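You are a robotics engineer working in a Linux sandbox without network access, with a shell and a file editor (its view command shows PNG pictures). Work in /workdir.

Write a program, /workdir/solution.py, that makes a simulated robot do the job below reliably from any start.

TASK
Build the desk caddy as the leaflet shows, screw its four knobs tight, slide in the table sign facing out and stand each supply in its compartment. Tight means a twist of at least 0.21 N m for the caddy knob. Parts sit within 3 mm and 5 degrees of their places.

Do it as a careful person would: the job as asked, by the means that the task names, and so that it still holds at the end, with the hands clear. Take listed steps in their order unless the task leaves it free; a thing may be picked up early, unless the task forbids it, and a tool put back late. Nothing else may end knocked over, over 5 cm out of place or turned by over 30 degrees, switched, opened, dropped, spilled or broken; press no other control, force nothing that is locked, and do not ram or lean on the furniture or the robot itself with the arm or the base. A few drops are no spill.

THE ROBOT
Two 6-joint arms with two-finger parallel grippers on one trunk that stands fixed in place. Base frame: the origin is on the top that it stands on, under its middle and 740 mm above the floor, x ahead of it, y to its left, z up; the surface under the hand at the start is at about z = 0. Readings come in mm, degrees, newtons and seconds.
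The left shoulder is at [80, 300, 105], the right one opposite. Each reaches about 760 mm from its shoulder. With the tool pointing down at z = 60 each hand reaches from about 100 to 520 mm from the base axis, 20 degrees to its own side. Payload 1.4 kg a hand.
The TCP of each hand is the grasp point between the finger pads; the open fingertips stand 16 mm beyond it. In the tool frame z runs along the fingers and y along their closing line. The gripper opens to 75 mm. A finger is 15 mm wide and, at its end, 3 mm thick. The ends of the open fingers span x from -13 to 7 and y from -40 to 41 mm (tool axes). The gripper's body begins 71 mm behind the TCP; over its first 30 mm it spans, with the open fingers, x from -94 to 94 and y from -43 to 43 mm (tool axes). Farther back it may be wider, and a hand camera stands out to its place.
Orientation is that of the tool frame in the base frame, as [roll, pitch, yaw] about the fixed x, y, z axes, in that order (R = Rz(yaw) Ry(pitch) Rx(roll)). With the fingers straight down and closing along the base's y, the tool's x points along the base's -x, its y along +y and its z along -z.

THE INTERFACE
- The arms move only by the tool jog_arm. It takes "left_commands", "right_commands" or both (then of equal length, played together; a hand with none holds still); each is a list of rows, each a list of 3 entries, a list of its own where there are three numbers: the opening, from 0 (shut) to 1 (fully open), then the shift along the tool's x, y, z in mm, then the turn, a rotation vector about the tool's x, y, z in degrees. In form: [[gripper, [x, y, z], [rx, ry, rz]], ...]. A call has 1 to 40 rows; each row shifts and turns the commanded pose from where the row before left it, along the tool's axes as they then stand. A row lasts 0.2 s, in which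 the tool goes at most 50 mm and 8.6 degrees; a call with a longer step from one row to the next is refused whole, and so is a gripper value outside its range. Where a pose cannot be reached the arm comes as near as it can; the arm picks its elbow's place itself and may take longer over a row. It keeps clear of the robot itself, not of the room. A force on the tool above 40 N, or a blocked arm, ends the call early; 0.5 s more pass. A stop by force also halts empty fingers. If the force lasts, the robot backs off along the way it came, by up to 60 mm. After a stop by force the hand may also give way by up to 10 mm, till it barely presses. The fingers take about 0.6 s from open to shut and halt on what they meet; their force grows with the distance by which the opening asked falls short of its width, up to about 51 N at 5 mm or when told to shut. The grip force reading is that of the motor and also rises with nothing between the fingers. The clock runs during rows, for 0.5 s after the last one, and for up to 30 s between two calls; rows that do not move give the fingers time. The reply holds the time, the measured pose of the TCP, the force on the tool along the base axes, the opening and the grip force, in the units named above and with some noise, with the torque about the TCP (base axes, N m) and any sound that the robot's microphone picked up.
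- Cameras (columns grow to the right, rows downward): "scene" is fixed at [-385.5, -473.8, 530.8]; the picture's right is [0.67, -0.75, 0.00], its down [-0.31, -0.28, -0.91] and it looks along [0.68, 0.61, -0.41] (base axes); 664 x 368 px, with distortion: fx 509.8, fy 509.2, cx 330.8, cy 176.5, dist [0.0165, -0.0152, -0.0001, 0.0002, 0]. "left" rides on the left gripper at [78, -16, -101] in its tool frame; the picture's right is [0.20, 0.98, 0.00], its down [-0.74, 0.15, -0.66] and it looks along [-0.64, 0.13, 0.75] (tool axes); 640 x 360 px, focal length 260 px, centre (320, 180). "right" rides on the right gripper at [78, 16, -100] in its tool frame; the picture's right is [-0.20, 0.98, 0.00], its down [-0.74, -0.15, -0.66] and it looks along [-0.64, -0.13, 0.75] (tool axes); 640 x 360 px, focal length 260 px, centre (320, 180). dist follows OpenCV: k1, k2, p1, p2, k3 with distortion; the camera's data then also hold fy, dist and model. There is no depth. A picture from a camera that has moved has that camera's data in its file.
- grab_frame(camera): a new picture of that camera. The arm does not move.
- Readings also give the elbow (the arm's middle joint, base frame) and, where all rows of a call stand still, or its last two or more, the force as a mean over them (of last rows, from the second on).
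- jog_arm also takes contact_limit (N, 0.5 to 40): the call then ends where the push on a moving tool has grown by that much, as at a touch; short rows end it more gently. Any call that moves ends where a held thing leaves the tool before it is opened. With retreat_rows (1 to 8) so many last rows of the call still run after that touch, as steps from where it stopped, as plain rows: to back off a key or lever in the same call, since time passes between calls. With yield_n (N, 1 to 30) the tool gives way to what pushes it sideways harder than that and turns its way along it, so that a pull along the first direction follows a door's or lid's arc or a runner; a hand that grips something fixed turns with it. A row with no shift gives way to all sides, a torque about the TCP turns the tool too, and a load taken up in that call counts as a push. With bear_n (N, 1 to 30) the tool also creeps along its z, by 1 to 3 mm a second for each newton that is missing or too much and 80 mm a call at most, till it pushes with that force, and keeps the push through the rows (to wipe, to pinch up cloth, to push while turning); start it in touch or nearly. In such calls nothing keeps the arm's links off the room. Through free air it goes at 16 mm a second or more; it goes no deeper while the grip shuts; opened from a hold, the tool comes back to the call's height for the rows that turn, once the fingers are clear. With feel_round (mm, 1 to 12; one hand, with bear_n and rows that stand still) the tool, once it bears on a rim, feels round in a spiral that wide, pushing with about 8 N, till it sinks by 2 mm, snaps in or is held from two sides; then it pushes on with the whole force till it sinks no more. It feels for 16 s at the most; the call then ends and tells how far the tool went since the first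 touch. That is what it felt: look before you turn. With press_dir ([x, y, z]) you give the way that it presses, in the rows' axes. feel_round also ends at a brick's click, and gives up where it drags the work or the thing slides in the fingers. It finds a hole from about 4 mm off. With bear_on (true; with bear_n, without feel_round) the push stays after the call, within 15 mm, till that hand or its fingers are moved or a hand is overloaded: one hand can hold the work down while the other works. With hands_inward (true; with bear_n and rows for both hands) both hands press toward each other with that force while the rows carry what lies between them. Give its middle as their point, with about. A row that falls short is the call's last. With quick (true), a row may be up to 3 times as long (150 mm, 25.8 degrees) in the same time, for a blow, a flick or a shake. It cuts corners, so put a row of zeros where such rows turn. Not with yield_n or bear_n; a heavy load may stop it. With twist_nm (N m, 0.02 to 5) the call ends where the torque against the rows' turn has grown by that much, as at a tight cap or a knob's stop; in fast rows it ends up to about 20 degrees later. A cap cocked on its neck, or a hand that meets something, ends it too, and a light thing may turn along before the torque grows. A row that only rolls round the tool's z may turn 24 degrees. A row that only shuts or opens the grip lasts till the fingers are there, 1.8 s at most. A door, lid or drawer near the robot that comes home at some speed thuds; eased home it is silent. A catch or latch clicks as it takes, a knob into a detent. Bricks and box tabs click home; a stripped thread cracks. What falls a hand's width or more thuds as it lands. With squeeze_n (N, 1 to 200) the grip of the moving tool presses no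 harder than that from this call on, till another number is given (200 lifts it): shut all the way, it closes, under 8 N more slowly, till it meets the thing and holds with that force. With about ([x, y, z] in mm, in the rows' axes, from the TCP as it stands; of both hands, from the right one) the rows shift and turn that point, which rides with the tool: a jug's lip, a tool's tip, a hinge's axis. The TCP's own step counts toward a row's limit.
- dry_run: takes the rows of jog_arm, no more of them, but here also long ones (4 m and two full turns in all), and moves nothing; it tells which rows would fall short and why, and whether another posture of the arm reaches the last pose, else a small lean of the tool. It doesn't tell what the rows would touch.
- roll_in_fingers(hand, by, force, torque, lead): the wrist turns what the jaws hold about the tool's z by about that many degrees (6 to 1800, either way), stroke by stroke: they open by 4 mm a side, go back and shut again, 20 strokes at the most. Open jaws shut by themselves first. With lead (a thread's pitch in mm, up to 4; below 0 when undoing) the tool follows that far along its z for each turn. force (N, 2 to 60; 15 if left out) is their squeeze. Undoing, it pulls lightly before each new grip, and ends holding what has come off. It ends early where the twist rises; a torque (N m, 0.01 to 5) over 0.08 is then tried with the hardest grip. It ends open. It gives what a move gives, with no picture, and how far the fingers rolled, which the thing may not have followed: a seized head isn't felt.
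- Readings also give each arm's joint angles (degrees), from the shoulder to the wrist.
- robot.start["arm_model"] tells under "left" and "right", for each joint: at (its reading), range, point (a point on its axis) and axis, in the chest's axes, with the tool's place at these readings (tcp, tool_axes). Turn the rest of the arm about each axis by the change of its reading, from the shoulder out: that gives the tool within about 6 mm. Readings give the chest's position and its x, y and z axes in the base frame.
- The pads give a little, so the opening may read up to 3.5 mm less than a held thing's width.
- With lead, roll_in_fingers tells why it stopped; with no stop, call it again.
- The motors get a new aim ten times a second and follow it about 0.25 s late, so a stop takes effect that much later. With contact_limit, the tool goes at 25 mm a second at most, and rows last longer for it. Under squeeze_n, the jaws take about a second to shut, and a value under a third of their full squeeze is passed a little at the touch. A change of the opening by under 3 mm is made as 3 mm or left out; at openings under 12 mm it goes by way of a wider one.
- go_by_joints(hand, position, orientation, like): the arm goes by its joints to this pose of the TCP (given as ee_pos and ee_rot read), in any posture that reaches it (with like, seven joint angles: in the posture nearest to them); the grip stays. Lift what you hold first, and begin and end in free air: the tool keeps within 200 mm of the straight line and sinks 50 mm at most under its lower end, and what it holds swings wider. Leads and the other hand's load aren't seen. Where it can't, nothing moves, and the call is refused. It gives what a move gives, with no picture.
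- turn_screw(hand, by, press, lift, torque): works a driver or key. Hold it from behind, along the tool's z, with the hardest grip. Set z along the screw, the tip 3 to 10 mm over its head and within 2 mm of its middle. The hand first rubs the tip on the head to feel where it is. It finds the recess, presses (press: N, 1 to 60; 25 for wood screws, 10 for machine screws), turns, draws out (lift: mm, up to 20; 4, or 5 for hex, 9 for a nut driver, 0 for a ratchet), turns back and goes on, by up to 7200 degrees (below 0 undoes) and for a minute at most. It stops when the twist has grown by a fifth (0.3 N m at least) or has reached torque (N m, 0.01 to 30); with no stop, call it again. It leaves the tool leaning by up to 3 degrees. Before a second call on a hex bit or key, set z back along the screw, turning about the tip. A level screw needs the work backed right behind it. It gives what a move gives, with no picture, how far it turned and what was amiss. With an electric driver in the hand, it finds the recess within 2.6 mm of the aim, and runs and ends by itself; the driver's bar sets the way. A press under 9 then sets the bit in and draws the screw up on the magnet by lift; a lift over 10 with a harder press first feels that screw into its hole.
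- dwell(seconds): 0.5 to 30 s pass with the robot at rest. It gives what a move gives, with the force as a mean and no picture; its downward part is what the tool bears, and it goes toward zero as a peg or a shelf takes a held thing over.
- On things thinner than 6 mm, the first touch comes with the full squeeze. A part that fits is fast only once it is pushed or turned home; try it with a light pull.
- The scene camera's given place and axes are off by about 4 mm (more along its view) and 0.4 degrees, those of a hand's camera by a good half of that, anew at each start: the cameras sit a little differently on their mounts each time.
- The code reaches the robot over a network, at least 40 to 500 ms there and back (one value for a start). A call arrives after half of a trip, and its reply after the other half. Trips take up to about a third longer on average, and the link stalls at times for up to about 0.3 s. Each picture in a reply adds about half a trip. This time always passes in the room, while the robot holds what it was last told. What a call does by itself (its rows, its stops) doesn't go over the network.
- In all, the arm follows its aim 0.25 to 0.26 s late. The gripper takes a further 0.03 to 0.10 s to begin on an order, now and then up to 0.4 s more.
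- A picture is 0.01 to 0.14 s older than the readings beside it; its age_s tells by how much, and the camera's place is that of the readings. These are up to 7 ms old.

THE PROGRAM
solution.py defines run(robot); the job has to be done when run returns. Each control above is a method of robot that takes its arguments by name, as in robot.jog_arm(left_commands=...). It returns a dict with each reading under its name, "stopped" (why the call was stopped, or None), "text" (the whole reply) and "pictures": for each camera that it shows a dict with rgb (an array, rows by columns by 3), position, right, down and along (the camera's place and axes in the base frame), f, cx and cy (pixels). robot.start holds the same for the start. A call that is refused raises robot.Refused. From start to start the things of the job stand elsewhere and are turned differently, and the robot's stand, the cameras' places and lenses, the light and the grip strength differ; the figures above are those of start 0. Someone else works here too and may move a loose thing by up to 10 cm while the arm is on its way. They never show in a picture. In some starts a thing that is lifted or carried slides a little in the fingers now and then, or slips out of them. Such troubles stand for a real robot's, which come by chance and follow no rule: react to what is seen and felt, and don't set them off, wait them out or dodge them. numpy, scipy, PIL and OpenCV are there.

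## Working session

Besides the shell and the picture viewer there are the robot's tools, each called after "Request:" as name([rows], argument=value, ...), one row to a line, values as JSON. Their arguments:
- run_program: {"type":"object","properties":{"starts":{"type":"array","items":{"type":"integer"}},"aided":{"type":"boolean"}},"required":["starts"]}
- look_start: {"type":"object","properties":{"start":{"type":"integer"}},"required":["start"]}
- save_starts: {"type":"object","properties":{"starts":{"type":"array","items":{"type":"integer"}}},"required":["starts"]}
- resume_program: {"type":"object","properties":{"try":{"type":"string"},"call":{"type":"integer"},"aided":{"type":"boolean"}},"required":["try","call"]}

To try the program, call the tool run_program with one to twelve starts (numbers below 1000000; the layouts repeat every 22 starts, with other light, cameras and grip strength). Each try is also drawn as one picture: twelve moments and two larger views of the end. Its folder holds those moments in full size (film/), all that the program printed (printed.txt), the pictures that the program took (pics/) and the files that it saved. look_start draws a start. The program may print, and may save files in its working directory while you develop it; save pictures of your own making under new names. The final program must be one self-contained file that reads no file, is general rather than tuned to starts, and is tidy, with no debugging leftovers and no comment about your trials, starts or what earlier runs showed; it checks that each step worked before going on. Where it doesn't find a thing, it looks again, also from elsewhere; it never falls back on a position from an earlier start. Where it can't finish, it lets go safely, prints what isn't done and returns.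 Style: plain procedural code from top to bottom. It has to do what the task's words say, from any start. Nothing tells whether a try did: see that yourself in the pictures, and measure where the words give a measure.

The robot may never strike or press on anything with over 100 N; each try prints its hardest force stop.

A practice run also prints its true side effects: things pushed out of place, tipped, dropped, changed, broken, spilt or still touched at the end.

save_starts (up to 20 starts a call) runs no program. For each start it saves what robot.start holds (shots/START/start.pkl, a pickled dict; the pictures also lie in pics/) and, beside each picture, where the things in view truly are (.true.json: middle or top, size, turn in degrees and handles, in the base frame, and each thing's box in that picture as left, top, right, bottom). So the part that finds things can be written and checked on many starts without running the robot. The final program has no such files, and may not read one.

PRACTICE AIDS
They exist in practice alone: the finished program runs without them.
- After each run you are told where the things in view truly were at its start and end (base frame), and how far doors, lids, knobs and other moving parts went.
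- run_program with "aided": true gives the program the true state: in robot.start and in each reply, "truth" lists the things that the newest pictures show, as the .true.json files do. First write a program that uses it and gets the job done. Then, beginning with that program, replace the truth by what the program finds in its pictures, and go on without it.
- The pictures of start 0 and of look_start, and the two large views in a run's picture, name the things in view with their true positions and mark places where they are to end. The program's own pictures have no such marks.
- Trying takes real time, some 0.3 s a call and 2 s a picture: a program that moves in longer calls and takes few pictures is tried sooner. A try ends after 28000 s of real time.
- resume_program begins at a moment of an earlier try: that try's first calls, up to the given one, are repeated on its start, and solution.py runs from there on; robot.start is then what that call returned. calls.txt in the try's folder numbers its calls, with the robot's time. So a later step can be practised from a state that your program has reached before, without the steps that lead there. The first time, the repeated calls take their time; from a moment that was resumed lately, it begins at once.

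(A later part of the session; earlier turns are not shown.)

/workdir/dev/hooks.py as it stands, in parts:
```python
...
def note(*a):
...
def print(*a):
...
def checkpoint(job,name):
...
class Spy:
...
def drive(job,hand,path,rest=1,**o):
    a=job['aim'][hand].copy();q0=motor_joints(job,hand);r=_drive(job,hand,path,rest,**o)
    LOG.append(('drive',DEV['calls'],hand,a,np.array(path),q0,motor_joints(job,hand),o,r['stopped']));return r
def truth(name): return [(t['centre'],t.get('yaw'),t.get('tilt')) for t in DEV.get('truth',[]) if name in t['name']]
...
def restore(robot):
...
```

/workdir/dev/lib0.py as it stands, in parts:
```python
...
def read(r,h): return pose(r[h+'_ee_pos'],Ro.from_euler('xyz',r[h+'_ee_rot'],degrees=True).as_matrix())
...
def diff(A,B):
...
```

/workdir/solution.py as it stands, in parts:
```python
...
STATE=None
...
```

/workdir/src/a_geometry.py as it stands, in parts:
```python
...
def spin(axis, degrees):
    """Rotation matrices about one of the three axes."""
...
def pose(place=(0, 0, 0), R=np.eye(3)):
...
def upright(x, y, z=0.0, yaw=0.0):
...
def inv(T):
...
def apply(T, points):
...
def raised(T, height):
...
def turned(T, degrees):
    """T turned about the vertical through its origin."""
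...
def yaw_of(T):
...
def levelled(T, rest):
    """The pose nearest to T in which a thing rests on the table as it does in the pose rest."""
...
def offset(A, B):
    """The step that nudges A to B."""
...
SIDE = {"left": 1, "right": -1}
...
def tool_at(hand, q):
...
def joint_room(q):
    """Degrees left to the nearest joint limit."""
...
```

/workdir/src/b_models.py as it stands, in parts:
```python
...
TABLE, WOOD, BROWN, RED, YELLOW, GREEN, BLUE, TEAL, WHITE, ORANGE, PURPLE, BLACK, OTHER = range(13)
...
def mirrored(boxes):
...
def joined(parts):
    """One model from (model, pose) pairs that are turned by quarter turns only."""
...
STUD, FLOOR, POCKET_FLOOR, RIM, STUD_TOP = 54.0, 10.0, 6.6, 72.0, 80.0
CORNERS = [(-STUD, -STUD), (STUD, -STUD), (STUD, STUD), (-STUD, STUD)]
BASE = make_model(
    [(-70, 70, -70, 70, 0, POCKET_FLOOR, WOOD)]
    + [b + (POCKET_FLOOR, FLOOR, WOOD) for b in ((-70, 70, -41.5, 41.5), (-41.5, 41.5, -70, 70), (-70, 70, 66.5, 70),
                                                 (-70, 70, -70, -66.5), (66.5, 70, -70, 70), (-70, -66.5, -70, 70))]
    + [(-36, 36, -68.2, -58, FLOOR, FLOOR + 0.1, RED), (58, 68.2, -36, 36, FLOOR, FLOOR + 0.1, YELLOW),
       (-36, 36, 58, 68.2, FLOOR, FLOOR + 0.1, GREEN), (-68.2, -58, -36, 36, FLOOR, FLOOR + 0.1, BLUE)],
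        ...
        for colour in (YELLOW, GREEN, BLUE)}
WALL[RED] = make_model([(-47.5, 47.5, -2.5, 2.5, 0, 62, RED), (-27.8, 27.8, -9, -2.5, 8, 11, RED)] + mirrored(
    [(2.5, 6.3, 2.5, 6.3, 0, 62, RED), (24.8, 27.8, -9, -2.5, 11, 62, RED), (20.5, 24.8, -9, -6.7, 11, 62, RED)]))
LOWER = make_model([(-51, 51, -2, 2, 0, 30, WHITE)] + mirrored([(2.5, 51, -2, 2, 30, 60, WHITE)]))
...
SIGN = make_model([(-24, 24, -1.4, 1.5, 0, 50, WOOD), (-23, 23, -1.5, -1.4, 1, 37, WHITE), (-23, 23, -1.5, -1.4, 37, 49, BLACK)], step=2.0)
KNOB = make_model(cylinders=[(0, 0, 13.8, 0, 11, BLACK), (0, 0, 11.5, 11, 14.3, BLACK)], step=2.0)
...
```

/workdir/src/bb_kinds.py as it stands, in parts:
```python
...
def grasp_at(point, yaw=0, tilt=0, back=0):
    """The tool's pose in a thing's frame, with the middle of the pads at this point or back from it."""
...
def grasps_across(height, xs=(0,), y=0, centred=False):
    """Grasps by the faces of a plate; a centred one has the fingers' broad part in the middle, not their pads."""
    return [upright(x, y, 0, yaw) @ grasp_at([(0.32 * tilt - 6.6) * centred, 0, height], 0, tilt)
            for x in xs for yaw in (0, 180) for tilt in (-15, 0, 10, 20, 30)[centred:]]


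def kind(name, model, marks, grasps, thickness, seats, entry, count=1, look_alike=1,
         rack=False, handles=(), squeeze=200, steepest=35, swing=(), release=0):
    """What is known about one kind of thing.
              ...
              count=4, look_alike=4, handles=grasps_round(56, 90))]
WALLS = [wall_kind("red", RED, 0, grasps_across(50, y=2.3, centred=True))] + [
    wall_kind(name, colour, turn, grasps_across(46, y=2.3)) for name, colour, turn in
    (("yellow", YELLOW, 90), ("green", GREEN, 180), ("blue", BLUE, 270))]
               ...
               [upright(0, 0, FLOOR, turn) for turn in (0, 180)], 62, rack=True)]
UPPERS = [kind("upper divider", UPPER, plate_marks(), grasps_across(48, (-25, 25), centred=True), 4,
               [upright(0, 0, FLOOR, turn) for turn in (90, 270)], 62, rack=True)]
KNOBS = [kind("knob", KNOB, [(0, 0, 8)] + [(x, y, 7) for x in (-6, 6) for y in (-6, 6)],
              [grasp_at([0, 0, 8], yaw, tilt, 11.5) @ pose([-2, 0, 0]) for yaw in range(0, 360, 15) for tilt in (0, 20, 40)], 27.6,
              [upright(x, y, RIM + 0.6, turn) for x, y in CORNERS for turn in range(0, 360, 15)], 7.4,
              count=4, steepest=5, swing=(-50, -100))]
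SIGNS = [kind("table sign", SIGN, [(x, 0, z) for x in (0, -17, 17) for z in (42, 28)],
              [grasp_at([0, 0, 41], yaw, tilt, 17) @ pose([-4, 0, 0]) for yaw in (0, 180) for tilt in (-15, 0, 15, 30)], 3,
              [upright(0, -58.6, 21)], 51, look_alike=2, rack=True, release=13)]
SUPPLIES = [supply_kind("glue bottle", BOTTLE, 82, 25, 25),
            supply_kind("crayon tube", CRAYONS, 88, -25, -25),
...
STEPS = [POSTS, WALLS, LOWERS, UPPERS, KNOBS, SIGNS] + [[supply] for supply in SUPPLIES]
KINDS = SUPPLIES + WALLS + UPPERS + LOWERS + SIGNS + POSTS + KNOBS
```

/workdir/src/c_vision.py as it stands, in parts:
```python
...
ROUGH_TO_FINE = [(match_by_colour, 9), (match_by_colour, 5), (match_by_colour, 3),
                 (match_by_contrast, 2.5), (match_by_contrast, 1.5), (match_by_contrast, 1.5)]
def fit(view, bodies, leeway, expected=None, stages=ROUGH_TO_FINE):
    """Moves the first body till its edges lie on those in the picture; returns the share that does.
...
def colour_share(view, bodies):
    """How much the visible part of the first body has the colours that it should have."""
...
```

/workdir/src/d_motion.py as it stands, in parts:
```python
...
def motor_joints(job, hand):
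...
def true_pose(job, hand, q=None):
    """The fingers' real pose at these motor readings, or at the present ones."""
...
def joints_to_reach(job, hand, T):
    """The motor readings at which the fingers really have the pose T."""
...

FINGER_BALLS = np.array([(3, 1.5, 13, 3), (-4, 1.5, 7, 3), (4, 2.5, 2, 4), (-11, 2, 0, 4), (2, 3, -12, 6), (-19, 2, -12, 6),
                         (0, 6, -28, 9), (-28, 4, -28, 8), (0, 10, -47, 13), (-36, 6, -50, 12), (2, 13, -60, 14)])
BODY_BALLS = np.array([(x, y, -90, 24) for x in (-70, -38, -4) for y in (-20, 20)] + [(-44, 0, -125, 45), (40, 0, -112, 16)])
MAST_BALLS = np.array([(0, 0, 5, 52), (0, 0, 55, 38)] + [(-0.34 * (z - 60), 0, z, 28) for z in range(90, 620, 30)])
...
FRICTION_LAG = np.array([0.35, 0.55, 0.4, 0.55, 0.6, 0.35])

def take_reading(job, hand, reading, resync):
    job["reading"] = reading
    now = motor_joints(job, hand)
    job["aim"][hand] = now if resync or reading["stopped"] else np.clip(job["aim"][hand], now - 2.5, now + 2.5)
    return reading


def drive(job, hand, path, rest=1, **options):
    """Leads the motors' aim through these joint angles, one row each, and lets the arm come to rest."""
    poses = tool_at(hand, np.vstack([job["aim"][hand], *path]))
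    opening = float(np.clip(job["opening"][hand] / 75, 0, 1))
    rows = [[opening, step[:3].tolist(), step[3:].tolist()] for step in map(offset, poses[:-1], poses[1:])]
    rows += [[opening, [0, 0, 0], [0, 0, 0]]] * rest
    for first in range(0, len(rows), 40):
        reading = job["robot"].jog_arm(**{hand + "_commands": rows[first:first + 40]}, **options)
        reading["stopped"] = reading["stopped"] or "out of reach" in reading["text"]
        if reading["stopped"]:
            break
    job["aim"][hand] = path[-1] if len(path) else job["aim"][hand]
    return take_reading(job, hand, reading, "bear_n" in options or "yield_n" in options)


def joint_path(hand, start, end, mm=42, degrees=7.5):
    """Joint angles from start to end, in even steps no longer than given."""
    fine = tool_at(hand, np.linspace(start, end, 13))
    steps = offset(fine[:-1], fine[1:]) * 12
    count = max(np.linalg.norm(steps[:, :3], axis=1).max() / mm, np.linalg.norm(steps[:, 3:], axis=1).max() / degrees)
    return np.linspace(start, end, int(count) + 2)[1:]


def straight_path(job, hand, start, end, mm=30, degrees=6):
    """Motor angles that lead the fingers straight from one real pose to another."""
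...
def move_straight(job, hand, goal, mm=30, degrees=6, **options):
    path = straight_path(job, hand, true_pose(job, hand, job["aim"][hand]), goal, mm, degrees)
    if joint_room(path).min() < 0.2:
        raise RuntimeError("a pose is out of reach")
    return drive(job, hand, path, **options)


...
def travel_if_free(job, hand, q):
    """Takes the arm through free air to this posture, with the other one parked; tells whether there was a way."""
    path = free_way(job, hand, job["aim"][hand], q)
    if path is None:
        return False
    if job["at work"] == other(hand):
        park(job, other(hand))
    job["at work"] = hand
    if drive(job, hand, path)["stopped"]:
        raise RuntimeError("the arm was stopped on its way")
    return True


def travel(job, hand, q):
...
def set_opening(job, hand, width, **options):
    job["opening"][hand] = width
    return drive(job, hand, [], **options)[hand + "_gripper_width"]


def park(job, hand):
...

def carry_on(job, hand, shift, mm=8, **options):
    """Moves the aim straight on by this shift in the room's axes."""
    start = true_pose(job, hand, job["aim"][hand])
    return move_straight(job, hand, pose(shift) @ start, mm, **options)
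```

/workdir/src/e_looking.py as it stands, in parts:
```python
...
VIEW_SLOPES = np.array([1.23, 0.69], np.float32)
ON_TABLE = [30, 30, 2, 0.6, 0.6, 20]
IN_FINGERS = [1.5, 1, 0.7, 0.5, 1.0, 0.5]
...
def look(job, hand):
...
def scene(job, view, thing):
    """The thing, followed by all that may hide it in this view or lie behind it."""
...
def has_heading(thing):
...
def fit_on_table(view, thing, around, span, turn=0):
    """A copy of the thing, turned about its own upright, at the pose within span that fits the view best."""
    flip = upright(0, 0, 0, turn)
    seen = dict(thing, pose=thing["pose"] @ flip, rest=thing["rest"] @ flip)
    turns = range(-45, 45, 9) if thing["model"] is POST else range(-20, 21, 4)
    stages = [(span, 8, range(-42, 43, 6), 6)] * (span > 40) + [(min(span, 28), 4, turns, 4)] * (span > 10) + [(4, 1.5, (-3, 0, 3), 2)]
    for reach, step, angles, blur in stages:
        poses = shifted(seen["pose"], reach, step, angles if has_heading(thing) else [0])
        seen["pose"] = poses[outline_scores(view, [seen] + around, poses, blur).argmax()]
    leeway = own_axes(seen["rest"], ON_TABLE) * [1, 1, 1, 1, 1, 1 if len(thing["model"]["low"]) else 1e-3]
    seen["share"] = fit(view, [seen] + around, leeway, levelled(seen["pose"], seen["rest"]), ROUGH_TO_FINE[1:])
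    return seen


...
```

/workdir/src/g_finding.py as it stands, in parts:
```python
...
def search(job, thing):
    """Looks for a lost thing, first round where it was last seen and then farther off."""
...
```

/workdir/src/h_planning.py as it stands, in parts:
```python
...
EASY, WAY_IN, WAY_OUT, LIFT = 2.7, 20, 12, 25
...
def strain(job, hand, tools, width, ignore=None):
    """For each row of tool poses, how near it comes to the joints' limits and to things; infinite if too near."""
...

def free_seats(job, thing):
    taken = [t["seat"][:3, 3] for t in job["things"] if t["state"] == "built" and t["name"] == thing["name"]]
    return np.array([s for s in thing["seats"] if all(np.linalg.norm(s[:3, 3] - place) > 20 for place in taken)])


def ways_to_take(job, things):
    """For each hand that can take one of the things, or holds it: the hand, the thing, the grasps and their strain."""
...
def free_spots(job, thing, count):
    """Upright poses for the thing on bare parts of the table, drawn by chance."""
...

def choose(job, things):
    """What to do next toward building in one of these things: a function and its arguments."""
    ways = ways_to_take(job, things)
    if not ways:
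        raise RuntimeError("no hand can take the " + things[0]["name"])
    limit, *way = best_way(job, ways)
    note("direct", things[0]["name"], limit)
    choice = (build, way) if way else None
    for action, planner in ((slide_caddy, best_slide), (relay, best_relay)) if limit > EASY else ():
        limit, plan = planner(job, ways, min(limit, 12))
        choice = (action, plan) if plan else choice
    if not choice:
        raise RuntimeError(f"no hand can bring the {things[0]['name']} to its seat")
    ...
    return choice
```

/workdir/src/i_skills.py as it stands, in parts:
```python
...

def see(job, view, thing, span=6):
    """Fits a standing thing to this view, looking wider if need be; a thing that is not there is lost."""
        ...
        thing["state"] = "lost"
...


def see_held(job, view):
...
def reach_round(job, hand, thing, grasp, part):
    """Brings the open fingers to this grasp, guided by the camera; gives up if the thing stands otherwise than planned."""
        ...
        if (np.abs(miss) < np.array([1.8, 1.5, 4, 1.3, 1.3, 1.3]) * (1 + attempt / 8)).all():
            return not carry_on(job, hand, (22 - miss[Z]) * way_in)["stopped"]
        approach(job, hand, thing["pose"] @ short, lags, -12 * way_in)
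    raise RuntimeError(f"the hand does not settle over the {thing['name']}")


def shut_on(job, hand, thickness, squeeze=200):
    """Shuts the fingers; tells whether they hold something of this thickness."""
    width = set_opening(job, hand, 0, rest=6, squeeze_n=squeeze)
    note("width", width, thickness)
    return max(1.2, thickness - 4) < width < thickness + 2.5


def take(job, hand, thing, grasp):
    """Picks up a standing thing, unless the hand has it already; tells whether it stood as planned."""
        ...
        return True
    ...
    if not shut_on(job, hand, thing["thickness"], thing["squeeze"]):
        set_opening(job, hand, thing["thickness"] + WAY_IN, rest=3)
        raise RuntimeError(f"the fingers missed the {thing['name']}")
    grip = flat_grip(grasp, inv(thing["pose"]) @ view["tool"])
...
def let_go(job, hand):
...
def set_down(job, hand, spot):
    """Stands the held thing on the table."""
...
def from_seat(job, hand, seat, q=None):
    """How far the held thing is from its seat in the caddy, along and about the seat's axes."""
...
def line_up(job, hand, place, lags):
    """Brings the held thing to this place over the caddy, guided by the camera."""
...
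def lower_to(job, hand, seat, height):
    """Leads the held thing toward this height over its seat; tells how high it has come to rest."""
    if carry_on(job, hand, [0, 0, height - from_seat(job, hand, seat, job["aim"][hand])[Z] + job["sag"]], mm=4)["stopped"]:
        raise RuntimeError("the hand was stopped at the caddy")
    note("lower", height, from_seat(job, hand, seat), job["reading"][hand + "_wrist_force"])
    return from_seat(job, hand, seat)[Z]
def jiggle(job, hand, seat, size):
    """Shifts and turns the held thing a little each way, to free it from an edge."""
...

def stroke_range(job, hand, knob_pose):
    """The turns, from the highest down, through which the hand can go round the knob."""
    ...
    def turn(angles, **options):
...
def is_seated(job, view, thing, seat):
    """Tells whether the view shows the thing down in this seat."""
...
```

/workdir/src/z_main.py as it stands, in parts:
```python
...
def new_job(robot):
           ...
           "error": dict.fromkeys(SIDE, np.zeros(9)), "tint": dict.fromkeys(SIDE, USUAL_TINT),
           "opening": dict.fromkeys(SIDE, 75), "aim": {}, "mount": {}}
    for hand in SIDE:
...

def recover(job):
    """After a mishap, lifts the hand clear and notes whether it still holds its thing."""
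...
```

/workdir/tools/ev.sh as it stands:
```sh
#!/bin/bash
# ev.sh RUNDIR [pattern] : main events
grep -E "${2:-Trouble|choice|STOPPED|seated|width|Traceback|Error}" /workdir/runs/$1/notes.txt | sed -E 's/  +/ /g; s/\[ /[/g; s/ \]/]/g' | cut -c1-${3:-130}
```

```bash
cd /workdir && grep -h seated runs/028*/notes.txt | sed -E 's/^\[[^]]*\] seated //; s/  +/ /g; s/\[ /[/g' | sort | cut -c1-70
```

```text
blue wall 0.9 0.65 [-0.86 -0.21 -1.49 -0. 0.4 0.21]
blue wall 0.93 0.78 [-0.04 -1.64 -0.46 -1.75 0.3 0.31]
blue wall 0.95 0.83 [-0.27 -0.18 -0.59 -0.14 -0.24 0.58]
blue wall 0.96 0.83 [0.82 0.12 0.53 0.28 -0.94 0.29]
blue wall 0.97 0.82 [0.02 0.39 -0.6 0.25 -0.35 0.09]
blue wall 0.98 0.84 [0. 0.18 1.16 0.14 1.1 -0.29]
green wall 0.84 0.78 [-0.2 -0.16 0.69 -0.03 0.54 0.23]
green wall 0.9 0.67 [-0.24 0.28 1.11 0.05 0.86 -0.24]
green wall 0.94 0.83 [0.03 -0.46 -0.43 -0.42 0.05 -0.38]
green wall 0.94 0.87 [0.75 0.23 0.56 0.47 -1.78 0.37]
green wall 0.98 0.87 [-0.33 0.05 -0.26 0.13 -0.34 0.57]
lower divider 0.97 0.66 [0.61 0.17 -1.1 -0.08 -0.19 -0.28]
post 0.68 0.96 [0.39 -0.66 -0.29 -0.28 -0.2 -0.16]
post 0.74 0.99 [-0.31 -0.01 -0.05 0.09 0.41 -1.12]
post 0.81 0.95 [-0.36 -0.42 -0.12 -0.17 0.05 0.6 ]
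post 0.84 0.96 [-0.26 -1.55 -1.99 0.48 -0.08 -0.85]
post 0.87 0.97 [-0.35 -0.19 -0.17 -0.22 0.36 -0.61]
post 0.87 0.98 [-0.08 -0.46 0.09 -0.07 0.34 -0.87]
post 0.88 0.98 [-0. -1.08 -0.05 -0.76 -0.18 1.92]
post 0.89 0.94 [1.4 0.32 0.47 0.32 -0.81 0.32]
post 0.89 0.96 [-0. -0.84 -0.62 -0.32 -0.13 -0.32]
post 0.89 0.97 [0.4 -2.83 2.32 -0.15 -0.02 2.52]
post 0.9 0.97 [-0.19 0.27 -1.01 0.24 0.04 -0.4 ]
post 0.91 0.96 [0.62 -2.56 2.16 -0.5 -0.22 3.28]
post 0.92 0.96 [-0.26 -0.36 -0.79 -0.58 1.27 0.38]
post 0.92 0.97 [-2.21 0.4 1.56 0.3 0.63 -1.1 ]
post 0.92 0.97 [0.52 -0.97 0.42 -0.41 -0.05 1.14]
post 0.93 0.95 [0.52 -0.23 -0.35 0.09 0.12 0.38]
post 0.94 0.9 [-0.1 -0.83 -0.95 0.13 0.04 -0.56]
post 0.95 0.97 [-0.08 -1.5 -1.27 -0.24 0.02 -0.21]
post 0.96 0.95 [0.54 -2.32 1.8 -0.51 -0.11 2. ]
post 0.96 0.97 [0.08 -0.26 -1.11 -0.13 -0.12 -0.13]
post 0.96 0.98 [2.89 -2.76 -2.31 -2.01 -2.35 2.04]
post 0.97 0.95 [-0.03 -0.79 -1.09 0.26 -0.02 -0.59]
post 0.97 0.97 [0.2 -0.2 -1.53 -0.18 0.34 0.89]
post 0.98 0.96 [0.57 -0.26 -0.94 -0.07 0.2 0.7 ]
red wall 0.91 0.9 [-2.51 -0.5 -2.12 0.11 0.8 0.07]
upper divider 1.0 0.56 [0.17 0.35 -0.13 -0.03 -0.19 0.32]
yellow wall 0.85 0.95 [-0.69 -0.34 -0.14 -0.3 -0. 0.12]
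yellow wall 0.85 0.97 [-0.98 -0. -1.12 0.05 0.14 -0.08]
yellow wall 0.86 0.96 [-0.34 -0.27 -0.43 -0.01 0.01 0.15]
yellow wall 0.97 0.97 [0.5 0.09 -0.71 -0.07 -0.27 0.01]
```

```bash
cd /workdir && python3 - <<'E'
import re
def sub(f,a,b,cnt=1):
    s=open(f).read()
    assert s.count(a)>=1,(f,a[:60])
    open(f,'w').write(s.replace(a,b) if cnt==0 else s.replace(a,b,cnt))
def cut(f,a,b,new):
    s=open(f).read();i=s.index(a);j=s.index(b,i) if b else len(s);open(f,'w').write(s[:i]+new+s[j:])
B='src/b_models.py'
sub(B,"""(-27.8, 27.8, -9, -2.5, 8, 11, RED)] + mirrored(
    [(2.5, 6.3, 2.5, 6.3, 0, 62, RED), (24.8, 27.8, -9, -2.5, 11, 62, RED), (20.5, 24.8, -9, -6.7, 11, 62, RED)]))""",
"""(-28.1, 28.1, -8.4, -2.5, 24, 28, RED)] + mirrored(
    [(2.5, 6.3, 2.5, 6.3, 0, 62, RED), (24.5, 28.1, -8.4, -2.5, 28, 62, RED), (20.6, 24.5, -8.4, -6.4, 28, 62, RED)]))""")
K='src/bb_kinds.py'
sub(K,"""grasp_at([(0.32 * tilt - 6.6) * centred, 0, height], 0, tilt)
            for x in xs for yaw in (0, 180) for tilt in (-15, 0, 10, 20, 30)[centred:]]""",
"""grasp_at([(0.32 * tilt - 9.9) * centred, 0, height], 0, tilt)
            for x in xs for yaw in (0, 180) for tilt in ((10, 20, 30) if centred else (-15, 0, 10, 20, 30))]""")
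sub(K,"grasps_across(50, y=2.3, centred=True)","grasps_across(53.5, y=2.2, centred=True)")
sub(K,"grasps_across(46, y=2.3)","grasps_across(46, y=2.2)")
sub(K,"grasps_across(48, (-25, 25), centred=True)","grasps_across(50, (-25, 25), centred=True)")
cut(K,"KNOBS = [","SUPPLIES =",'''KNOBS = [kind("knob", KNOB, [(0, 0, 8)] + [(x, y, 7) for x in (-6, 6) for y in (-6, 6)],
              [grasp_at([0, 0, 8], yaw, tilt, 12) @ pose([-2, 0, 0]) for yaw in range(0, 360, 15) for tilt in (0, 20, 40)], 27.6,
              [upright(x, y, RIM + 0.6, turn) for x, y in CORNERS for turn in range(0, 360, 15)], 7.4,
              count=4, steepest=5, swing=(-50, -100))]
SIGNS = [kind("table sign", SIGN, [(x, 0, z) for x in (0, -17, 17) for z in (42, 28)],
              [grasp_at([0, 0, 34], yaw, tilt, 17) @ pose([-4, 0, 0]) for yaw in (0, 180) for tilt in (-15, 0, 15, 30)], 3,
              [upright(0, -58.45, 38)], 34.3, look_alike=2, rack=True, release=4)]
''')
D='src/d_motion.py'
cut(D,"FINGER_BALLS =","BODY_BALLS",'''FINGER_BALLS = np.array([(3, 1.5, 13, 3), (-5, 1.5, 7, 3), (4, 2.5, 2, 4), (-15, 2, 0, 4), (2, 3, -12, 6), (-24, 2, -12, 6),
                         (0, 6, -28, 9), (-37, 4, -28, 8), (0, 10, -47, 13), (-52, 6, -50, 12), (2, 13, -60, 14)])
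''')
cut(D,"def take_reading","def joint_path",'''def drive(job, hand, path, rest=1, **options):
    """Leads the motors' aim through these joint angles, one row each, and lets the arm come to rest.

    Returns whether a twist that was asked for ended the move; any other stop is a mishap.
    """
    aims = np.vstack([job["aim"][hand], *path])
    poses, opening = tool_at(hand, aims), float(np.clip(job["opening"][hand] / 75, 0, 1))
    rows = [[opening, step[:3].tolist(), step[3:].tolist()] for step in map(offset, poses[:-1], poses[1:])]
    rows += [[opening, [0, 0, 0], [0, 0, 0]]] * rest
    for step in np.diff(aims, axis=0):
        job["play"][hand] = np.clip(job["play"][hand] + step, -FRICTION_LAG, FRICTION_LAG)
    for first in range(0, len(rows), 40):
        job["reading"] = job["robot"].jog_arm(**{hand + "_commands": rows[first:first + 40]}, **options)
        stop = job["reading"]["stopped"] or "out of reach" in job["reading"]["text"] and "a pose is out of reach"
        if stop:
            job["aim"][hand] = motor_joints(job, hand)
            if "twist_nm" in options and ("twist" in stop or "torque" in stop):
                return True
            raise RuntimeError(stop.split(";")[0])
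    job["aim"][hand] = aims[-1]
    return False


''')
sub(D,'''    if drive(job, hand, path)["stopped"]:
        raise RuntimeError("the arm was stopped on its way")
    return True''','''    drive(job, hand, path)
    now = motor_joints(job, hand)
    job["aim"][hand] = np.clip(job["aim"][hand], now - 2.5, now + 2.5)
    return True''')
sub(D,'''    job["opening"][hand] = width
    return drive(job, hand, [], **options)[hand + "_gripper_width"]''','''    job["opening"][hand] = width
    drive(job, hand, [], **options)''')
sub(D,'''def carry_on(''','''def settle(job, hand, goal, allowed):
    """Corrects the aim a little, across the joints' friction, till the fingers are this near to the goal."""
    for _ in range(5):
        miss = np.abs(offset(goal, true_pose(job, hand)))
        note("settle", offset(goal, true_pose(job, hand)))
        if (miss < allowed).all() or miss[:3].max() > 12:
            break
        move = joints_to_reach(job, hand, goal) - motor_joints(job, hand)
        slack = (FRICTION_LAG * np.sign(move) - job["play"][hand]) * (np.abs(move) > 0.12)
        drive(job, hand, joint_path(hand, job["aim"][hand], job["aim"][hand] + move + slack, 4, 3))
    if (np.abs(offset(goal, true_pose(job, hand))) > 2 * np.array(allowed)).any():
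        raise RuntimeError("the hand does not come to its place")


def carry_on(''')
sub(D,"    return drive(job, hand, path, **options)","    drive(job, hand, path, **options)")
sub(D,"    return move_straight(job, hand, pose(shift) @ start, mm, **options)","    move_straight(job, hand, pose(shift) @ start, mm, **options)")
L='src/e_looking.py'
sub(L,"ON_TABLE = [30, 30, 2, 0.6, 0.6, 20]","ON_TABLE = [30, 30, 2.5, 0.7, 0.7, 20]")
sub(L,'''    seen["share"] = fit(view, [seen] + around, leeway, levelled(seen["pose"], seen["rest"]), ROUGH_TO_FINE[1:])''',
'''    expected = raised(levelled(seen["pose"], seen["rest"]), np.clip((seen["pose"] - seen["rest"])[Z, 3], -5, 5))
    seen["share"] = fit(view, [seen] + around, leeway, expected, ROUGH_TO_FINE[1:])''')
S='src/i_skills.py'
sub(S,'''            return not carry_on(job, hand, (22 - miss[Z]) * way_in)["stopped"]''','''            carry_on(job, hand, (22 - miss[Z]) * way_in)
            settle(job, hand, thing["pose"] @ grasp, AT_GRASP)
            return True''')
sub(S,"def see(job","AT_GRASP = [2.2, 2.2, 2.2, 2, 2, 2.5]\n\n\ndef see(job")
sub(S,'''    width = set_opening(job, hand, 0, rest=6, squeeze_n=squeeze)
''','''    set_opening(job, hand, 0, rest=6, squeeze_n=squeeze)
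    width = job["reading"][hand + "_gripper_width"]
''')
sub(S,'''        set_opening(job, hand, thing["thickness"] + WAY_IN, rest=3)
        raise''','''        raise''')
sub(S,'''    if carry_on(job, hand, [0, 0, height - from_seat(job, hand, seat, job["aim"][hand])[Z] + job["sag"]], mm=4)["stopped"]:
        raise RuntimeError("the hand was stopped at the caddy")
''','''    carry_on(job, hand, [0, 0, height - from_seat(job, hand, seat, job["aim"][hand])[Z] + job["sag"]], mm=4)
''')
cut(S,"def stroke_range",None,'''def is_seated(job, view, thing, place):
    """Tells whether the view shows the thing at this place in the caddy."""
    expected = job["caddy"]["pose"] @ place
    bodies = [dict(thing, pose=expected)] + scene(job, view, dict(thing, pose=expected))[1:]
    share = fit(view, bodies, [1, 1, 4, 1, 1, 1 if has_heading(thing) else 1e-3], stages=ROUGH_TO_FINE[1:])
    miss = offset(expected, bodies[0]["pose"])
    note("seated", thing["name"], share, colour_share(view, bodies), miss)
    return share > 0.3 and colour_share(view, bodies) > 0.3 and np.abs(miss).max() < 3


def build_in(job, thing, seat, state):
    thing.update(state=state, seat=seat)
    job["caddy"]["model"] = joined([(BASE, np.eye(4))] + [(t["model"], t["seat"]) for t in job["things"] if is_in(t)])


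def build(job, hand, thing, grasp, seat):
    """Takes a thing, puts it into its seat and checks that it is there."""
    caddy, threaded = job["caddy"], bool(thing["swing"])
    if not take(job, hand, thing, grasp):
        return
    travel(job, hand, joints_to_reach(job, hand, caddy["pose"] @ raised(seat, thing["entry"] + 20) @ inv(thing["grip"])))
    planned = caddy["pose"]
    view = look(job, hand)
    see(job, view, caddy, 16)
    see_held(job, view)
    if np.abs(offset(planned, caddy["pose"])).max() > 15:
        return
    checkpoint(job, "over the seat " + thing["name"])
    (start_thread if threaded else insert)(job, hand, seat)
    let_go(job, hand)
    view = look(job, hand)
    see(job, view, caddy, 12)
    is_seated(job, view, thing, raised(seat, THREAD * threaded))
    build_in(job, thing, seat, "started" if threaded else "built")


# ---------------------------------------------------------------- screwing the knobs

THREAD, PRESS, SNUG, TIGHT = 6.0, 22, 0.1, 0.26


def twist(job, hand, middle, degrees, limit):
    """Turns the hand clockwise round this point of its own, pressing down so that the caddy stays put.

    Tells whether the twist grew by the limit.
    """
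    start = true_pose(job, hand, job["aim"][hand])
    axis, turns = pose(apply(start, middle)), -np.arange(7, degrees + 1, 3.5 if limit == TIGHT else 7)
    path = joints_to_reach(job, hand, axis @ pose([0, 0, -PRESS], spin(Z, turns)) @ inv(axis) @ start)
    carry_on(job, hand, [0, 0, -PRESS], mm=7)
    note("pressed", job["reading"][hand + "_moment"], job["reading"][hand + "_wrist_force"], yaw_of(true_pose(job, hand)))
    grown = drive(job, hand, path[np.minimum.accumulate(joint_room(path)) > 1], twist_nm=limit)
    note("twist", degrees, limit, grown, job["reading"][hand + "_moment"], job["reading"][hand + "_wrist_force"], job["reading"][hand + "_gripper_width"], yaw_of(true_pose(job, hand)))
    carry_on(job, hand, [0, 0, (start - true_pose(job, hand, job["aim"][hand]))[Z, 3]])
    return grown


def start_thread(job, hand, seat):
    """Sets the knob on its stud and gives it a first turn."""
    knob = job["held"][hand]
    line_up(job, hand, raised(seat, knob["entry"] + 4), [])
    lower_to(job, hand, seat, THREAD - 3)
    jiggle(job, hand, seat, 4)
    twist(job, hand, knob["grip"][:3, 3], -knob["swing"][-1], SNUG)


def tighten(job, hand, knob, grasps):
    """Turns a knob through these grasps, stroke by stroke, till it is snug, and then once more till it is tight."""
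    caddy, snug = job["caddy"], False
    if not reach_round(job, hand, caddy, grasps[0], knob):
        return
    for _ in range(2 + 12 * 360 // (7 * len(grasps))):
        if not shut_on(job, hand, knob["thickness"]):
            build_in(job, knob, None, "lost")
            raise RuntimeError("the knob is not on its stud")
        grown = twist(job, hand, np.zeros(3), 49 if snug else 7 * (len(grasps) - 1), TIGHT if snug else SNUG)
        set_opening(job, hand, knob["thickness"] + WAY_IN, rest=2)
        if snug and grown:
            knob["state"] = "built"
            return carry_on(job, hand, [0, 0, 45], mm=12)
        snug, tools = grown, raised(caddy["pose"] @ grasps, 5)
        here = np.abs(offset(true_pose(job, hand), tools)[:, 5]).argmin()
        drive(job, hand, joints_to_reach(job, hand, tools[here::-1]))
        see(job, look(job, hand), caddy, 12)
        note("truth", truth("knob"), truth("base"))
        settle(job, hand, caddy["pose"] @ grasps[0], AT_GRASP[:3] + [2, 2, 6])
    raise RuntimeError("the knob does not come tight")


''')
P='src/h_planning.py'
sub(P,'''if t["state"] == "built" and t["name"] == thing["name"]]''','''if is_in(t) and t["name"] == thing["name"]]''')
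sub(P,"def free_seats",'''def is_in(thing):
    return thing["state"] in ("started", "built")


def free_seats''')
sub(P,"def choose(job, things):",'''def best_stroke(job, knob):
    """The hand that can turn farthest round a knob on its stud, and its grasps along that clockwise stroke."""
    grasps, strokes = turned(knob["seat"] @ knob["grasps"][0], np.arange(360, -360, -7.0)), []
    tools = job["caddy"]["pose"] @ grasps
    for hand in job["hands"]:
        free = np.isfinite(strain(job, hand, np.stack([tools, raised(tools, knob["standoff"])], 1), knob["thickness"] + WAY_IN))
        free &= np.minimum(*(joint_room(joints_to_reach(job, hand, raised(tools, z))) for z in (0, -PRESS))) > 6
        strokes += [(hand, knob, grasps[stretch][:30]) for stretch in ndimage.find_objects(ndimage.label(free)[0])]
    strokes = [stroke for stroke in strokes if len(stroke[2]) > 7]
    if not strokes:
        raise RuntimeError("no hand can turn the knob")
    return max(strokes, key=lambda stroke: len(stroke[2]) + 5 * (stroke[0] == job["at work"]))


def choose(job, things):''')
sub(P,'''    ways = ways_to_take(job, things)
    if not ways:''','''    for knob in [t for t in things if t["state"] == "started"]:
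        return tighten, best_stroke(job, knob)
    ways = ways_to_take(job, things)
    if not ways:''')
M='src/z_main.py'
sub(M,'''"opening": dict.fromkeys(SIDE, 75), "aim"''','''"opening": dict.fromkeys(SIDE, 75), "play": dict.fromkeys(SIDE, np.zeros(6)), "aim"''')
cut(M,"def recover",None,'''def attempt(job, action, *arguments):
    """Runs an action; tells whether it went without a mishap."""
    try:
        action(job, *arguments)
        return True
    except (RuntimeError, job["robot"].Refused) as trouble:
        print("Trouble:", trouble)
        return False


def recover(job):
    """After a mishap, notes whether the hand still has its thing, lets go of anything else and lifts the hand clear."""
    hand = job["at work"]
    if hand:
        thing, width = job["held"][hand], job["reading"][hand + "_gripper_width"]
        if thing and width < max(1.2, thing["thickness"] - 5):
            job["held"][hand], thing["state"] = None, "lost"
        if not job["held"][hand] and job["opening"][hand] == 0 and width > 1.2:
            set_opening(job, hand, width + WAY_OUT, rest=3)
        start = true_pose(job, hand, job["aim"][hand])
        path = straight_path(job, hand, start, raised(start, np.clip(150 - start[Z, 3], 5, 70)), 10)
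        drive(job, hand, path[np.minimum.accumulate(joint_room(path)) > 1])


def advance(job, things):
    """Does the next action toward building in one of these things."""
    for thing in [job["caddy"]] + things:
        if thing["state"] == "lost":
            search(job, thing)
    action, plan = choose(job, things)
    action(job, *plan)


def do_step(job, kinds):
    """Builds in all things of these kinds, trying again after mishaps; tells whether they are all in."""
    names, job["troubles"] = [kind["name"] for kind in kinds], 0
    for _ in range(40):
        left = [t for t in job["things"] if t["name"] in names and t["state"] != "built"]
        if not left or job["troubles"] > 8:
            break
        checkpoint(job, "before " + left[0]["name"])
        if not attempt(job, advance, left):
            job["troubles"] += 1
            attempt(job, recover)
    return not left


def put_away(job, hand):
    """Sets down what the hand still holds and parks it."""
    if job["held"][hand]:
        _, plan = nearest_spot(job, hand)
        set_down(job, hand, plan)
    park(job, hand)


def finish_job(job):
    for hand in sorted(SIDE, key=lambda hand: hand != job["at work"]):
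        attempt(job, put_away, hand)
    left = [t["name"] for t in job["things"][1:] if t["state"] != "built"]
    print("Not done: " + ", ".join(left) if left else "The caddy is built and filled.")


def run(robot):
    job = new_job(robot)
    if attempt(job, survey):
        for kinds in STEPS:
            if not do_step(job, kinds):
                break
    finish_job(job)
''')
sub(M,'''        _, plan = nearest_spot(job, hand)
        set_down(job, hand, plan)
''','''        spots = free_spots(job, job["held"][hand], 300)
        tools = spots @ inv(job["held"][hand]["grip"])
        set_down(job, hand, spots[strain(job, hand, np.stack([tools, raised(tools, 50)], 1), 50).argmin()])
''')
E
cat > dev/m1.py <<'E'
def relink(job):
    job.setdefault('play',dict.fromkeys(SIDE,np.zeros(6)))
    for t in job['things'][1:]:
        k=[k for k in KINDS if k['name']==t['name']][0]
        t.update({a:b for a,b in k.items() if a!='signs'})
    job['caddy']['model']=joined([(BASE,np.eye(4))]+[(t['model'],t['seat']) for t in job['things'] if is_in(t)]) if any(is_in(t) for t in job['things']) else BASE
def main(robot):
    job=new_job(Spy(robot)) if STATE is None else restore(robot)
    if STATE is not None: relink(job)
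    if STATE is not None or attempt(job,survey):
        for kinds in STEPS:
            if not do_step(job,kinds): break
    finish_job(job)
E
sed -i "s/LOG.append(('drive',DEV\['calls'\],hand,a,np.array(path),q0,motor_joints(job,hand),o,r\['stopped'\]))/LOG.append(('drive',DEV['calls'],hand,a,np.array(path),q0,motor_joints(job,hand),o,r))/" dev/hooks.py
python3 tools/build.py dev/m1.py 028_start0 588; grep -n "stopped" src/*.py; sed -n 585,592p runs/028_start0/calls.txt | cut -c1-100
```

```text
1981 lines
src/d_motion.py:129:        stop = job["reading"]["stopped"] or "out of reach" in job["reading"]["text"] and "a pose is out of reach"
585 1018.5 s jog_arm
586 1019.9 s jog_arm
587 1021.6 s jog_arm
588 1021.7 s grab_frame
589 1027.5 s jog_arm
590 1027.8 s grab_frame
591 1030.6 s jog_arm
592 1030.8 s grab_frame
```

Request:
resume_program(try="028_start0", call=588, aided=true)

```text
start 0: the program ran to its end; ended at 2647 s after 739 calls; force stops 0; side effects: none; picture: runs/029_start0/film.png
truly, at the start (base frame, mm): caddy base middle [263.0, 215.0, 40.0], turned 87.0 degrees; corner post middle [325.0, 504.0, 33.0], turned 103.0 degrees; yellow caddy wall middle [294.0, 405.0, 36.0], turned -90.0 degrees; green caddy wall middle [338.0, 405.0, 36.0], turned -90.0 degrees; blue caddy wall middle [250.0, 405.0, 36.0], turned -90.0 degrees; lower divider middle [255.0, 45.0, 35.0], turned -90.0 degrees; upper divider middle [295.0, 45.0, 35.0], turned -90.0 degrees; table sign middle [190.0, 45.0, 30.0], turned -90.0 degrees; crayon tube middle [364.0, 60.0, 51.0], turned 76.0 degrees; glue stick middle [125.0, -156.0, 55.0], turned -11.0 degrees; glue bottle middle [73.0, 125.0, 65.0], turned -99.0 degrees; pencil tube middle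 [219.0, -61.0, 56.0], turned 62.0 degrees; caddy knob middle [404.0, 351.0, 7.0], turned 82.0 degrees; caddy knob middle [400.0, 182.0, 7.0], turned 50.0 degrees; caddy knob middle [140.0, -47.0, 7.0], turned 47.0 degrees; caddy knob middle [373.0, -66.0, 7.0], turned 137.0 degrees
truly, at the end (base frame, mm): caddy base middle [267.0, 189.0, 40.0], turned 74.0 degrees; corner post middle [200.0, 152.0, 40.0], turned -17.0 degrees; corner post middle [304.0, 122.0, 40.0], turned 74.0 degrees; corner post middle [230.0, 256.0, 40.0], turned -106.0 degrees; red caddy wall middle [319.0, 174.0, 41.0], turned 74.0 degrees; yellow caddy wall middle [281.0, 239.0, 41.0], turned 164.0 degrees; green caddy wall middle [217.0, 204.0, 41.0], turned -106.0 degrees; blue caddy wall middle [253.0, 139.0, 41.0], turned -16.0 degrees; lower divider middle [267.0, 189.0, 40.0], turned -106.0 degrees; upper divider middle [267.0, 189.0, 40.0], turned -16.0 degrees; table sign middle [322.0, 173.0, 63.0], turned 74.0 degrees; crayon tube middle [283.0, 160.0, 61.0], turned 74.0 degrees; glue stick middle [298.0, 207.0, 65.0], turned 62.0 degrees; glue bottle middle [250.0, 221.0, 75.0], turned -56.0 degrees; pencil tube middle [187.0, 645.0, 56.0], turned -177.0 degrees; caddy knob middle [230.0, 256.0, 80.0], turned 171.0 degrees
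[721] Trouble: the knob is not where it was
[740] Trouble: the knob is not where it was
[867] Trouble: a pose is out of reach
[1304] Trouble: there is no free way
[1305] Trouble: there is no free way
[1306] Trouble: there is no free way
[1307] Trouble: there is no free way
[1308] Trouble: there is no free way
[1309] Trouble: there is no free way
[1310] Trouble: there is no free way
[1311] Trouble: there is no free way
[1312] Trouble: there is no free way
[1327] Not done: pencil tube
```

```bash
cd /workdir; tools/ev.sh 029_start0 "Trouble|choice|STOPPED|seated|Traceback|Error|twist|real time" 170 | head -120
```

```text
[588 0s] choice build left knob 0.72 0.0 [-54. 54.] 15.0
[611 1062s] twist 100 0.1 False [0.06, 0.25, 0.11] [-2.0, -0.8, 21.8] 26.8 34.28
[616 1068s] seated knob 0.91 0.86 [-0.83 -0.45 0.1 -0.81 -0.88 0.]
[626 1094s] twist 203 0.1 False [-0.02, 0.25, 0.13] [-1.3, -0.5, 18.2] 26.4 57.33
[634 1116s] twist 203 0.1 False [0.04, 0.08, 0.1] [-3.5, -0.6, 18.7] 26.8 56.75
[642 1139s] twist 203 0.1 False [0.15, 0.31, 0.05] [-0.9, -1.1, 21.8] 27.2 54.83
[650 1162s] twist 203 0.1 False [0.18, 0.53, 0.11] [-0.4, -0.9, 19.6] 26.6 53.85
[658 1186s] twist 203 0.1 False [0.26, 0.45, 0.05] [0.1, -2.4, 20.3] 26.4 53.65
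[666 1210s] twist 203 0.1 False [0.24, 0.33, 0.08] [-0.6, -0.7, 18.3] 26.8 49.94
[674 1234s] twist 203 0.1 False [0.08, 0.28, 0.06] [0.1, -2.5, 19.1] 26.8 49.81
[682 1257s] twist 203 0.1 False [0.06, 0.27, 0.09] [-0.7, -0.9, 17.3] 26.4 49.71
[690 1280s] twist 203 0.1 False [0.13, 0.31, 0.1] [-0.8, -2.0, 19.8] 26.4 50.02
[698 1302s] twist 203 0.1 False [0.1, 0.2, 0.04] [-1.9, -1.0, 18.6] 26.4 50.51
[706 1320s] STOPPED jog_arm stopped in row 4 (left hand): the torque grew by the amount asked; the commanded pose is now the measured one
[706 1320s] twist 203 0.1 True [0.21, 0.15, -0.13] [0.4, 0.1, 2.1] 26.8 -129.44
[714 1332s] STOPPED jog_arm stopped in row 7 (left hand): the torque grew by the amount asked; the commanded pose is now the measured one
[714 1332s] twist 49 0.26 True [0.16, 0.15, -0.08] [0.3, 0.9, 0.4] 26.4 -127.14
[717 1336s] choice build left knob 0.71 0.0 [54. 54.] 0.0
[721 1344s] Trouble: the knob is not where it was
[735 1368s] choice build left knob 0.9 0.0 [54. -54.] 90.0
[740 1380s] Trouble: the knob is not where it was
[754 1402s] choice build left knob 0.95 0.0 [54. 54.] 45.0
[772 1439s] twist 100 0.1 False [-0.19, 0.19, 0.06] [0.3, -2.0, 23.9] 26.6 89.37
[777 1444s] seated knob 0.77 0.93 [-0.23 -0.11 1.13 -0.21 -0.63 -0.]
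[787 1471s] twist 203 0.1 False [-0.17, 0.37, 0.08] [1.4, -2.2, 21.1] 26.2 88.86
[797 1497s] twist 203 0.1 False [-0.03, 0.22, 0.07] [1.0, -0.8, 15.5] 26.4 88.95
[805 1520s] twist 203 0.1 False [-0.09, 0.54, 0.02] [3.6, -0.4, 19.0] 26.4 89.56
[813 1543s] twist 203 0.1 False [-0.07, 0.39, 0.05] [1.4, -1.2, 18.7] 26.4 90.56
[821 1567s] twist 203 0.1 False [-0.1, 0.27, 0.06] [0.6, -1.7, 17.6] 26.4 92.42
[829 1589s] twist 203 0.1 False [-0.1, 0.49, 0.07] [0.6, 0.4, 17.9] 27.2 90.68
[837 1612s] twist 203 0.1 False [-0.13, 0.42, 0.08] [1.0, 0.9, 18.1] 27.0 91.56
[845 1634s] twist 203 0.1 False [-0.11, 0.41, 0.02] [2.0, -1.0, 18.8] 26.6 91.49
[853 1657s] twist 203 0.1 False [-0.11, 0.28, 0.05] [2.1, -0.5, 18.7] 26.4 92.95
[861 1680s] STOPPED jog_arm stopped in row 30 (left hand): the torque grew by the amount asked; the commanded pose is now the measured one
[861 1680s] twist 203 0.1 True [0.14, 0.22, 0.03] [-1.3, 0.3, 0.6] 26.4 95.45
[867 1693s] Trouble: a pose is out of reach
[879 1708s] STOPPED jog_arm stopped in row 2 (left hand): the torque grew by the amount asked; the commanded pose is now the measured one
[879 1708s] twist 203 0.1 True [0.02, -0.05, -0.25] [0.3, 1.7, 1.8] 26.4 -72.12
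[887 1719s] STOPPED jog_arm stopped in row 5 (left hand): the torque grew by the amount asked; the commanded pose is now the measured one
[887 1719s] twist 49 0.26 True [0.12, 0.14, -0.08] [-1.4, -0.2, 0.1] 26.4 -82.71
[890 1723s] choice build left knob 1.13 0.0 [54. -54.] 75.0
[909 1759s] twist 100 0.1 False [-0.27, -0.12, 0.06] [-0.2, 1.8, 14.7] 26.2 158.4
[914 1765s] seated knob 0.9 0.86 [0.29 -0.36 0.05 0.72 -1.22 -0.]
[922 1786s] twist 203 0.1 False [0.11, 0.57, 0.12] [2.5, -4.5, 18.0] 26.4 78.58
[929 1808s] twist 203 0.1 False [0.08, 0.6, 0.05] [3.1, -1.8, 14.4] 26.4 78.69
[936 1831s] twist 203 0.1 False [0.02, 0.33, 0.07] [2.6, -1.5, 12.4] 26.4 78.4
[943 1853s] twist 203 0.1 False [-0.1, 0.07, 0.1] [0.9, -1.0, 11.9] 26.8 78.5
[950 1877s] twist 203 0.1 False [-0.1, 0.12, 0.09] [-1.7, 0.4, 11.6] 26.8 78.7
[957 1900s] twist 203 0.1 False [-0.08, 0.19, 0.06] [1.9, -1.1, 13.4] 26.4 78.79
[964 1922s] twist 203 0.1 False [0.01, 0.35, 0.04] [1.4, -1.7, 11.3] 26.4 78.0
[971 1944s] twist 203 0.1 False [-0.01, 0.19, 0.09] [0.4, -2.0, 12.5] 26.4 78.69
[978 1965s] twist 203 0.1 False [-0.04, 0.18, 0.05] [1.6, -2.0, 12.9] 26.8 78.69
[985 1987s] twist 203 0.1 False [-0.06, 0.13, 0.09] [2.4, -0.6, 12.1] 26.8 78.4
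[992 2003s] STOPPED jog_arm stopped in row 3 (left hand): the torque grew by the amount asked; the commanded pose is now the measured one
[992 2003s] twist 203 0.1 True [0.1, 0.2, -0.14] [3.3, -0.4, 2.1] 26.4 -94.63
[1000 2014s] STOPPED jog_arm stopped in row 3 (left hand): the torque grew by the amount asked; the commanded pose is now the measured one
[1000 2014s] twist 49 0.26 True [0.07, 0.23, -0.01] [-1.1, 1.2, 1.0] 26.8 -86.91
[1003 2018s] choice build left knob 2.43 0.0 [-54. -54.] 135.0
[1027 2065s] twist 100 0.1 False [-0.31, 0.01, 0.08] [1.0, 0.2, 15.7] 26.8 127.88
[1032 2070s] seated knob 0.99 0.83 [0.42 -0.66 1.08 -0.98 -0.12 -0.]
[1041 2093s] twist 203 0.1 False [-0.06, 0.1, 0.03] [0.9, -1.6, 11.0] 26.6 54.74
[1048 2114s] twist 203 0.1 False [-0.02, 0.14, 0.11] [1.2, -2.7, 11.7] 26.8 55.7
[1055 2136s] twist 203 0.1 False [0.06, 0.39, 0.1] [2.7, -0.7, 11.6] 26.4 54.97
[1062 2157s] twist 203 0.1 False [-0.03, 0.13, 0.1] [0.3, -1.7, 11.0] 26.4 54.92
[1069 2179s] twist 203 0.1 False [0.12, 0.28, 0.08] [0.9, -2.1, 12.0] 26.4 54.69
[1077 2201s] twist 203 0.1 False [0.24, 0.5, 0.01] [3.5, -4.0, 13.3] 26.8 53.69
[1085 2225s] twist 203 0.1 False [0.07, 0.35, 0.08] [1.8, -3.9, 13.5] 26.8 54.5
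[1093 2250s] twist 203 0.1 False [0.15, 0.53, 0.09] [1.5, -4.0, 13.2] 26.0 52.87
[1101 2272s] twist 203 0.1 False [0.09, 0.25, 0.09] [1.8, -2.1, 12.2] 26.4 53.99
[1109 2297s] twist 203 0.1 False [0.12, 0.25, 0.09] [0.7, -2.6, 12.4] 26.4 53.01
[1117 2314s] STOPPED jog_arm stopped in row 4 (left hand): the torque grew by the amount asked; the commanded pose is now the measured one
[1117 2314s] twist 203 0.1 True [0.32, 0.27, -0.15] [2.5, -0.9, 2.0] 26.8 -126.04
[1125 2325s] STOPPED jog_arm stopped in row 5 (left hand): the torque grew by the amount asked; the commanded pose is now the measured one
[1125 2325s] twist 49 0.26 True [0.26, 0.23, -0.06] [1.1, -0.9, 0.9] 26.4 -118.41
[1128 2329s] choice build left table sign 1.36 0.0 [0. -58.45] 0.0
[1131 2336s] choice build left table sign 1.41 0.0 [0. -58.45] 0.0
[1134 2339s] choice build left table sign 1.37 0.0 [0. -58.45] 0.0
[1203 2457s] seated table sign 0.96 0.56 [-0.08 0.12 0.17 0.81 -0.21 0.1]
[1203 2457s] choice build left glue bottle 2.8 15.0 [25. 25.] -30.0
[1233 2504s] seated glue bottle 0.89 0.85 [0.3 0.44 2.32 -0.38 -0.23 -0.]
[1233 2504s] choice build left crayon tube 1.28 15.0 [-25. -25.] -75.0
[1261 2541s] seated crayon tube 0.92 0.86 [-0.94 2.21 -1.62 0.44 -0.43 -0.]
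[1261 2541s] choice build left glue stick 3.29 30.0 [25. -25.] 0.0
[1293 2595s] seated glue stick 0.85 0.9 [1.24 -0.12 -0.48 -0.19 -0.11 0.]
[1293 2595s] choice build left pencil tube 1.95 15.0 [-25. 25.] -60.0
[1304 2610s] Trouble: there is no free way
[1305 2612s] choice build left pencil tube 2.01 14.84 [-25. 25.] -15.0
[1305 2612s] Trouble: there is no free way
[1306 2613s] choice build left pencil tube 2.21 14.84 [-25. 25.] -15.0
[1306 2613s] Trouble: there is no free way
[1307 2614s] choice build left pencil tube 2.17 14.84 [-25. 25.] -15.0
[1307 2614s] Trouble: there is no free way
[1308 2616s] choice build left pencil tube 2.19 14.84 [-25. 25.] -30.0
[1308 2616s] Trouble: there is no free way
[1309 2617s] choice build left pencil tube 2.52 14.84 [-25. 25.] -45.0
[1309 2617s] Trouble: there is no free way
[1310 2618s] choice build left pencil tube 2.41 14.84 [-25. 25.] -15.0
[1310 2618s] Trouble: there is no free way
[1311 2619s] choice build left pencil tube 2.35 14.84 [-25. 25.] 0.0
[1311 2619s] Trouble: there is no free way
[1312 2620s] choice build left pencil tube 2.16 14.84 [-25. 25.] -30.0
[1312 2620s] Trouble: there is no free way
[1327 2647s] real time 2826.31
```

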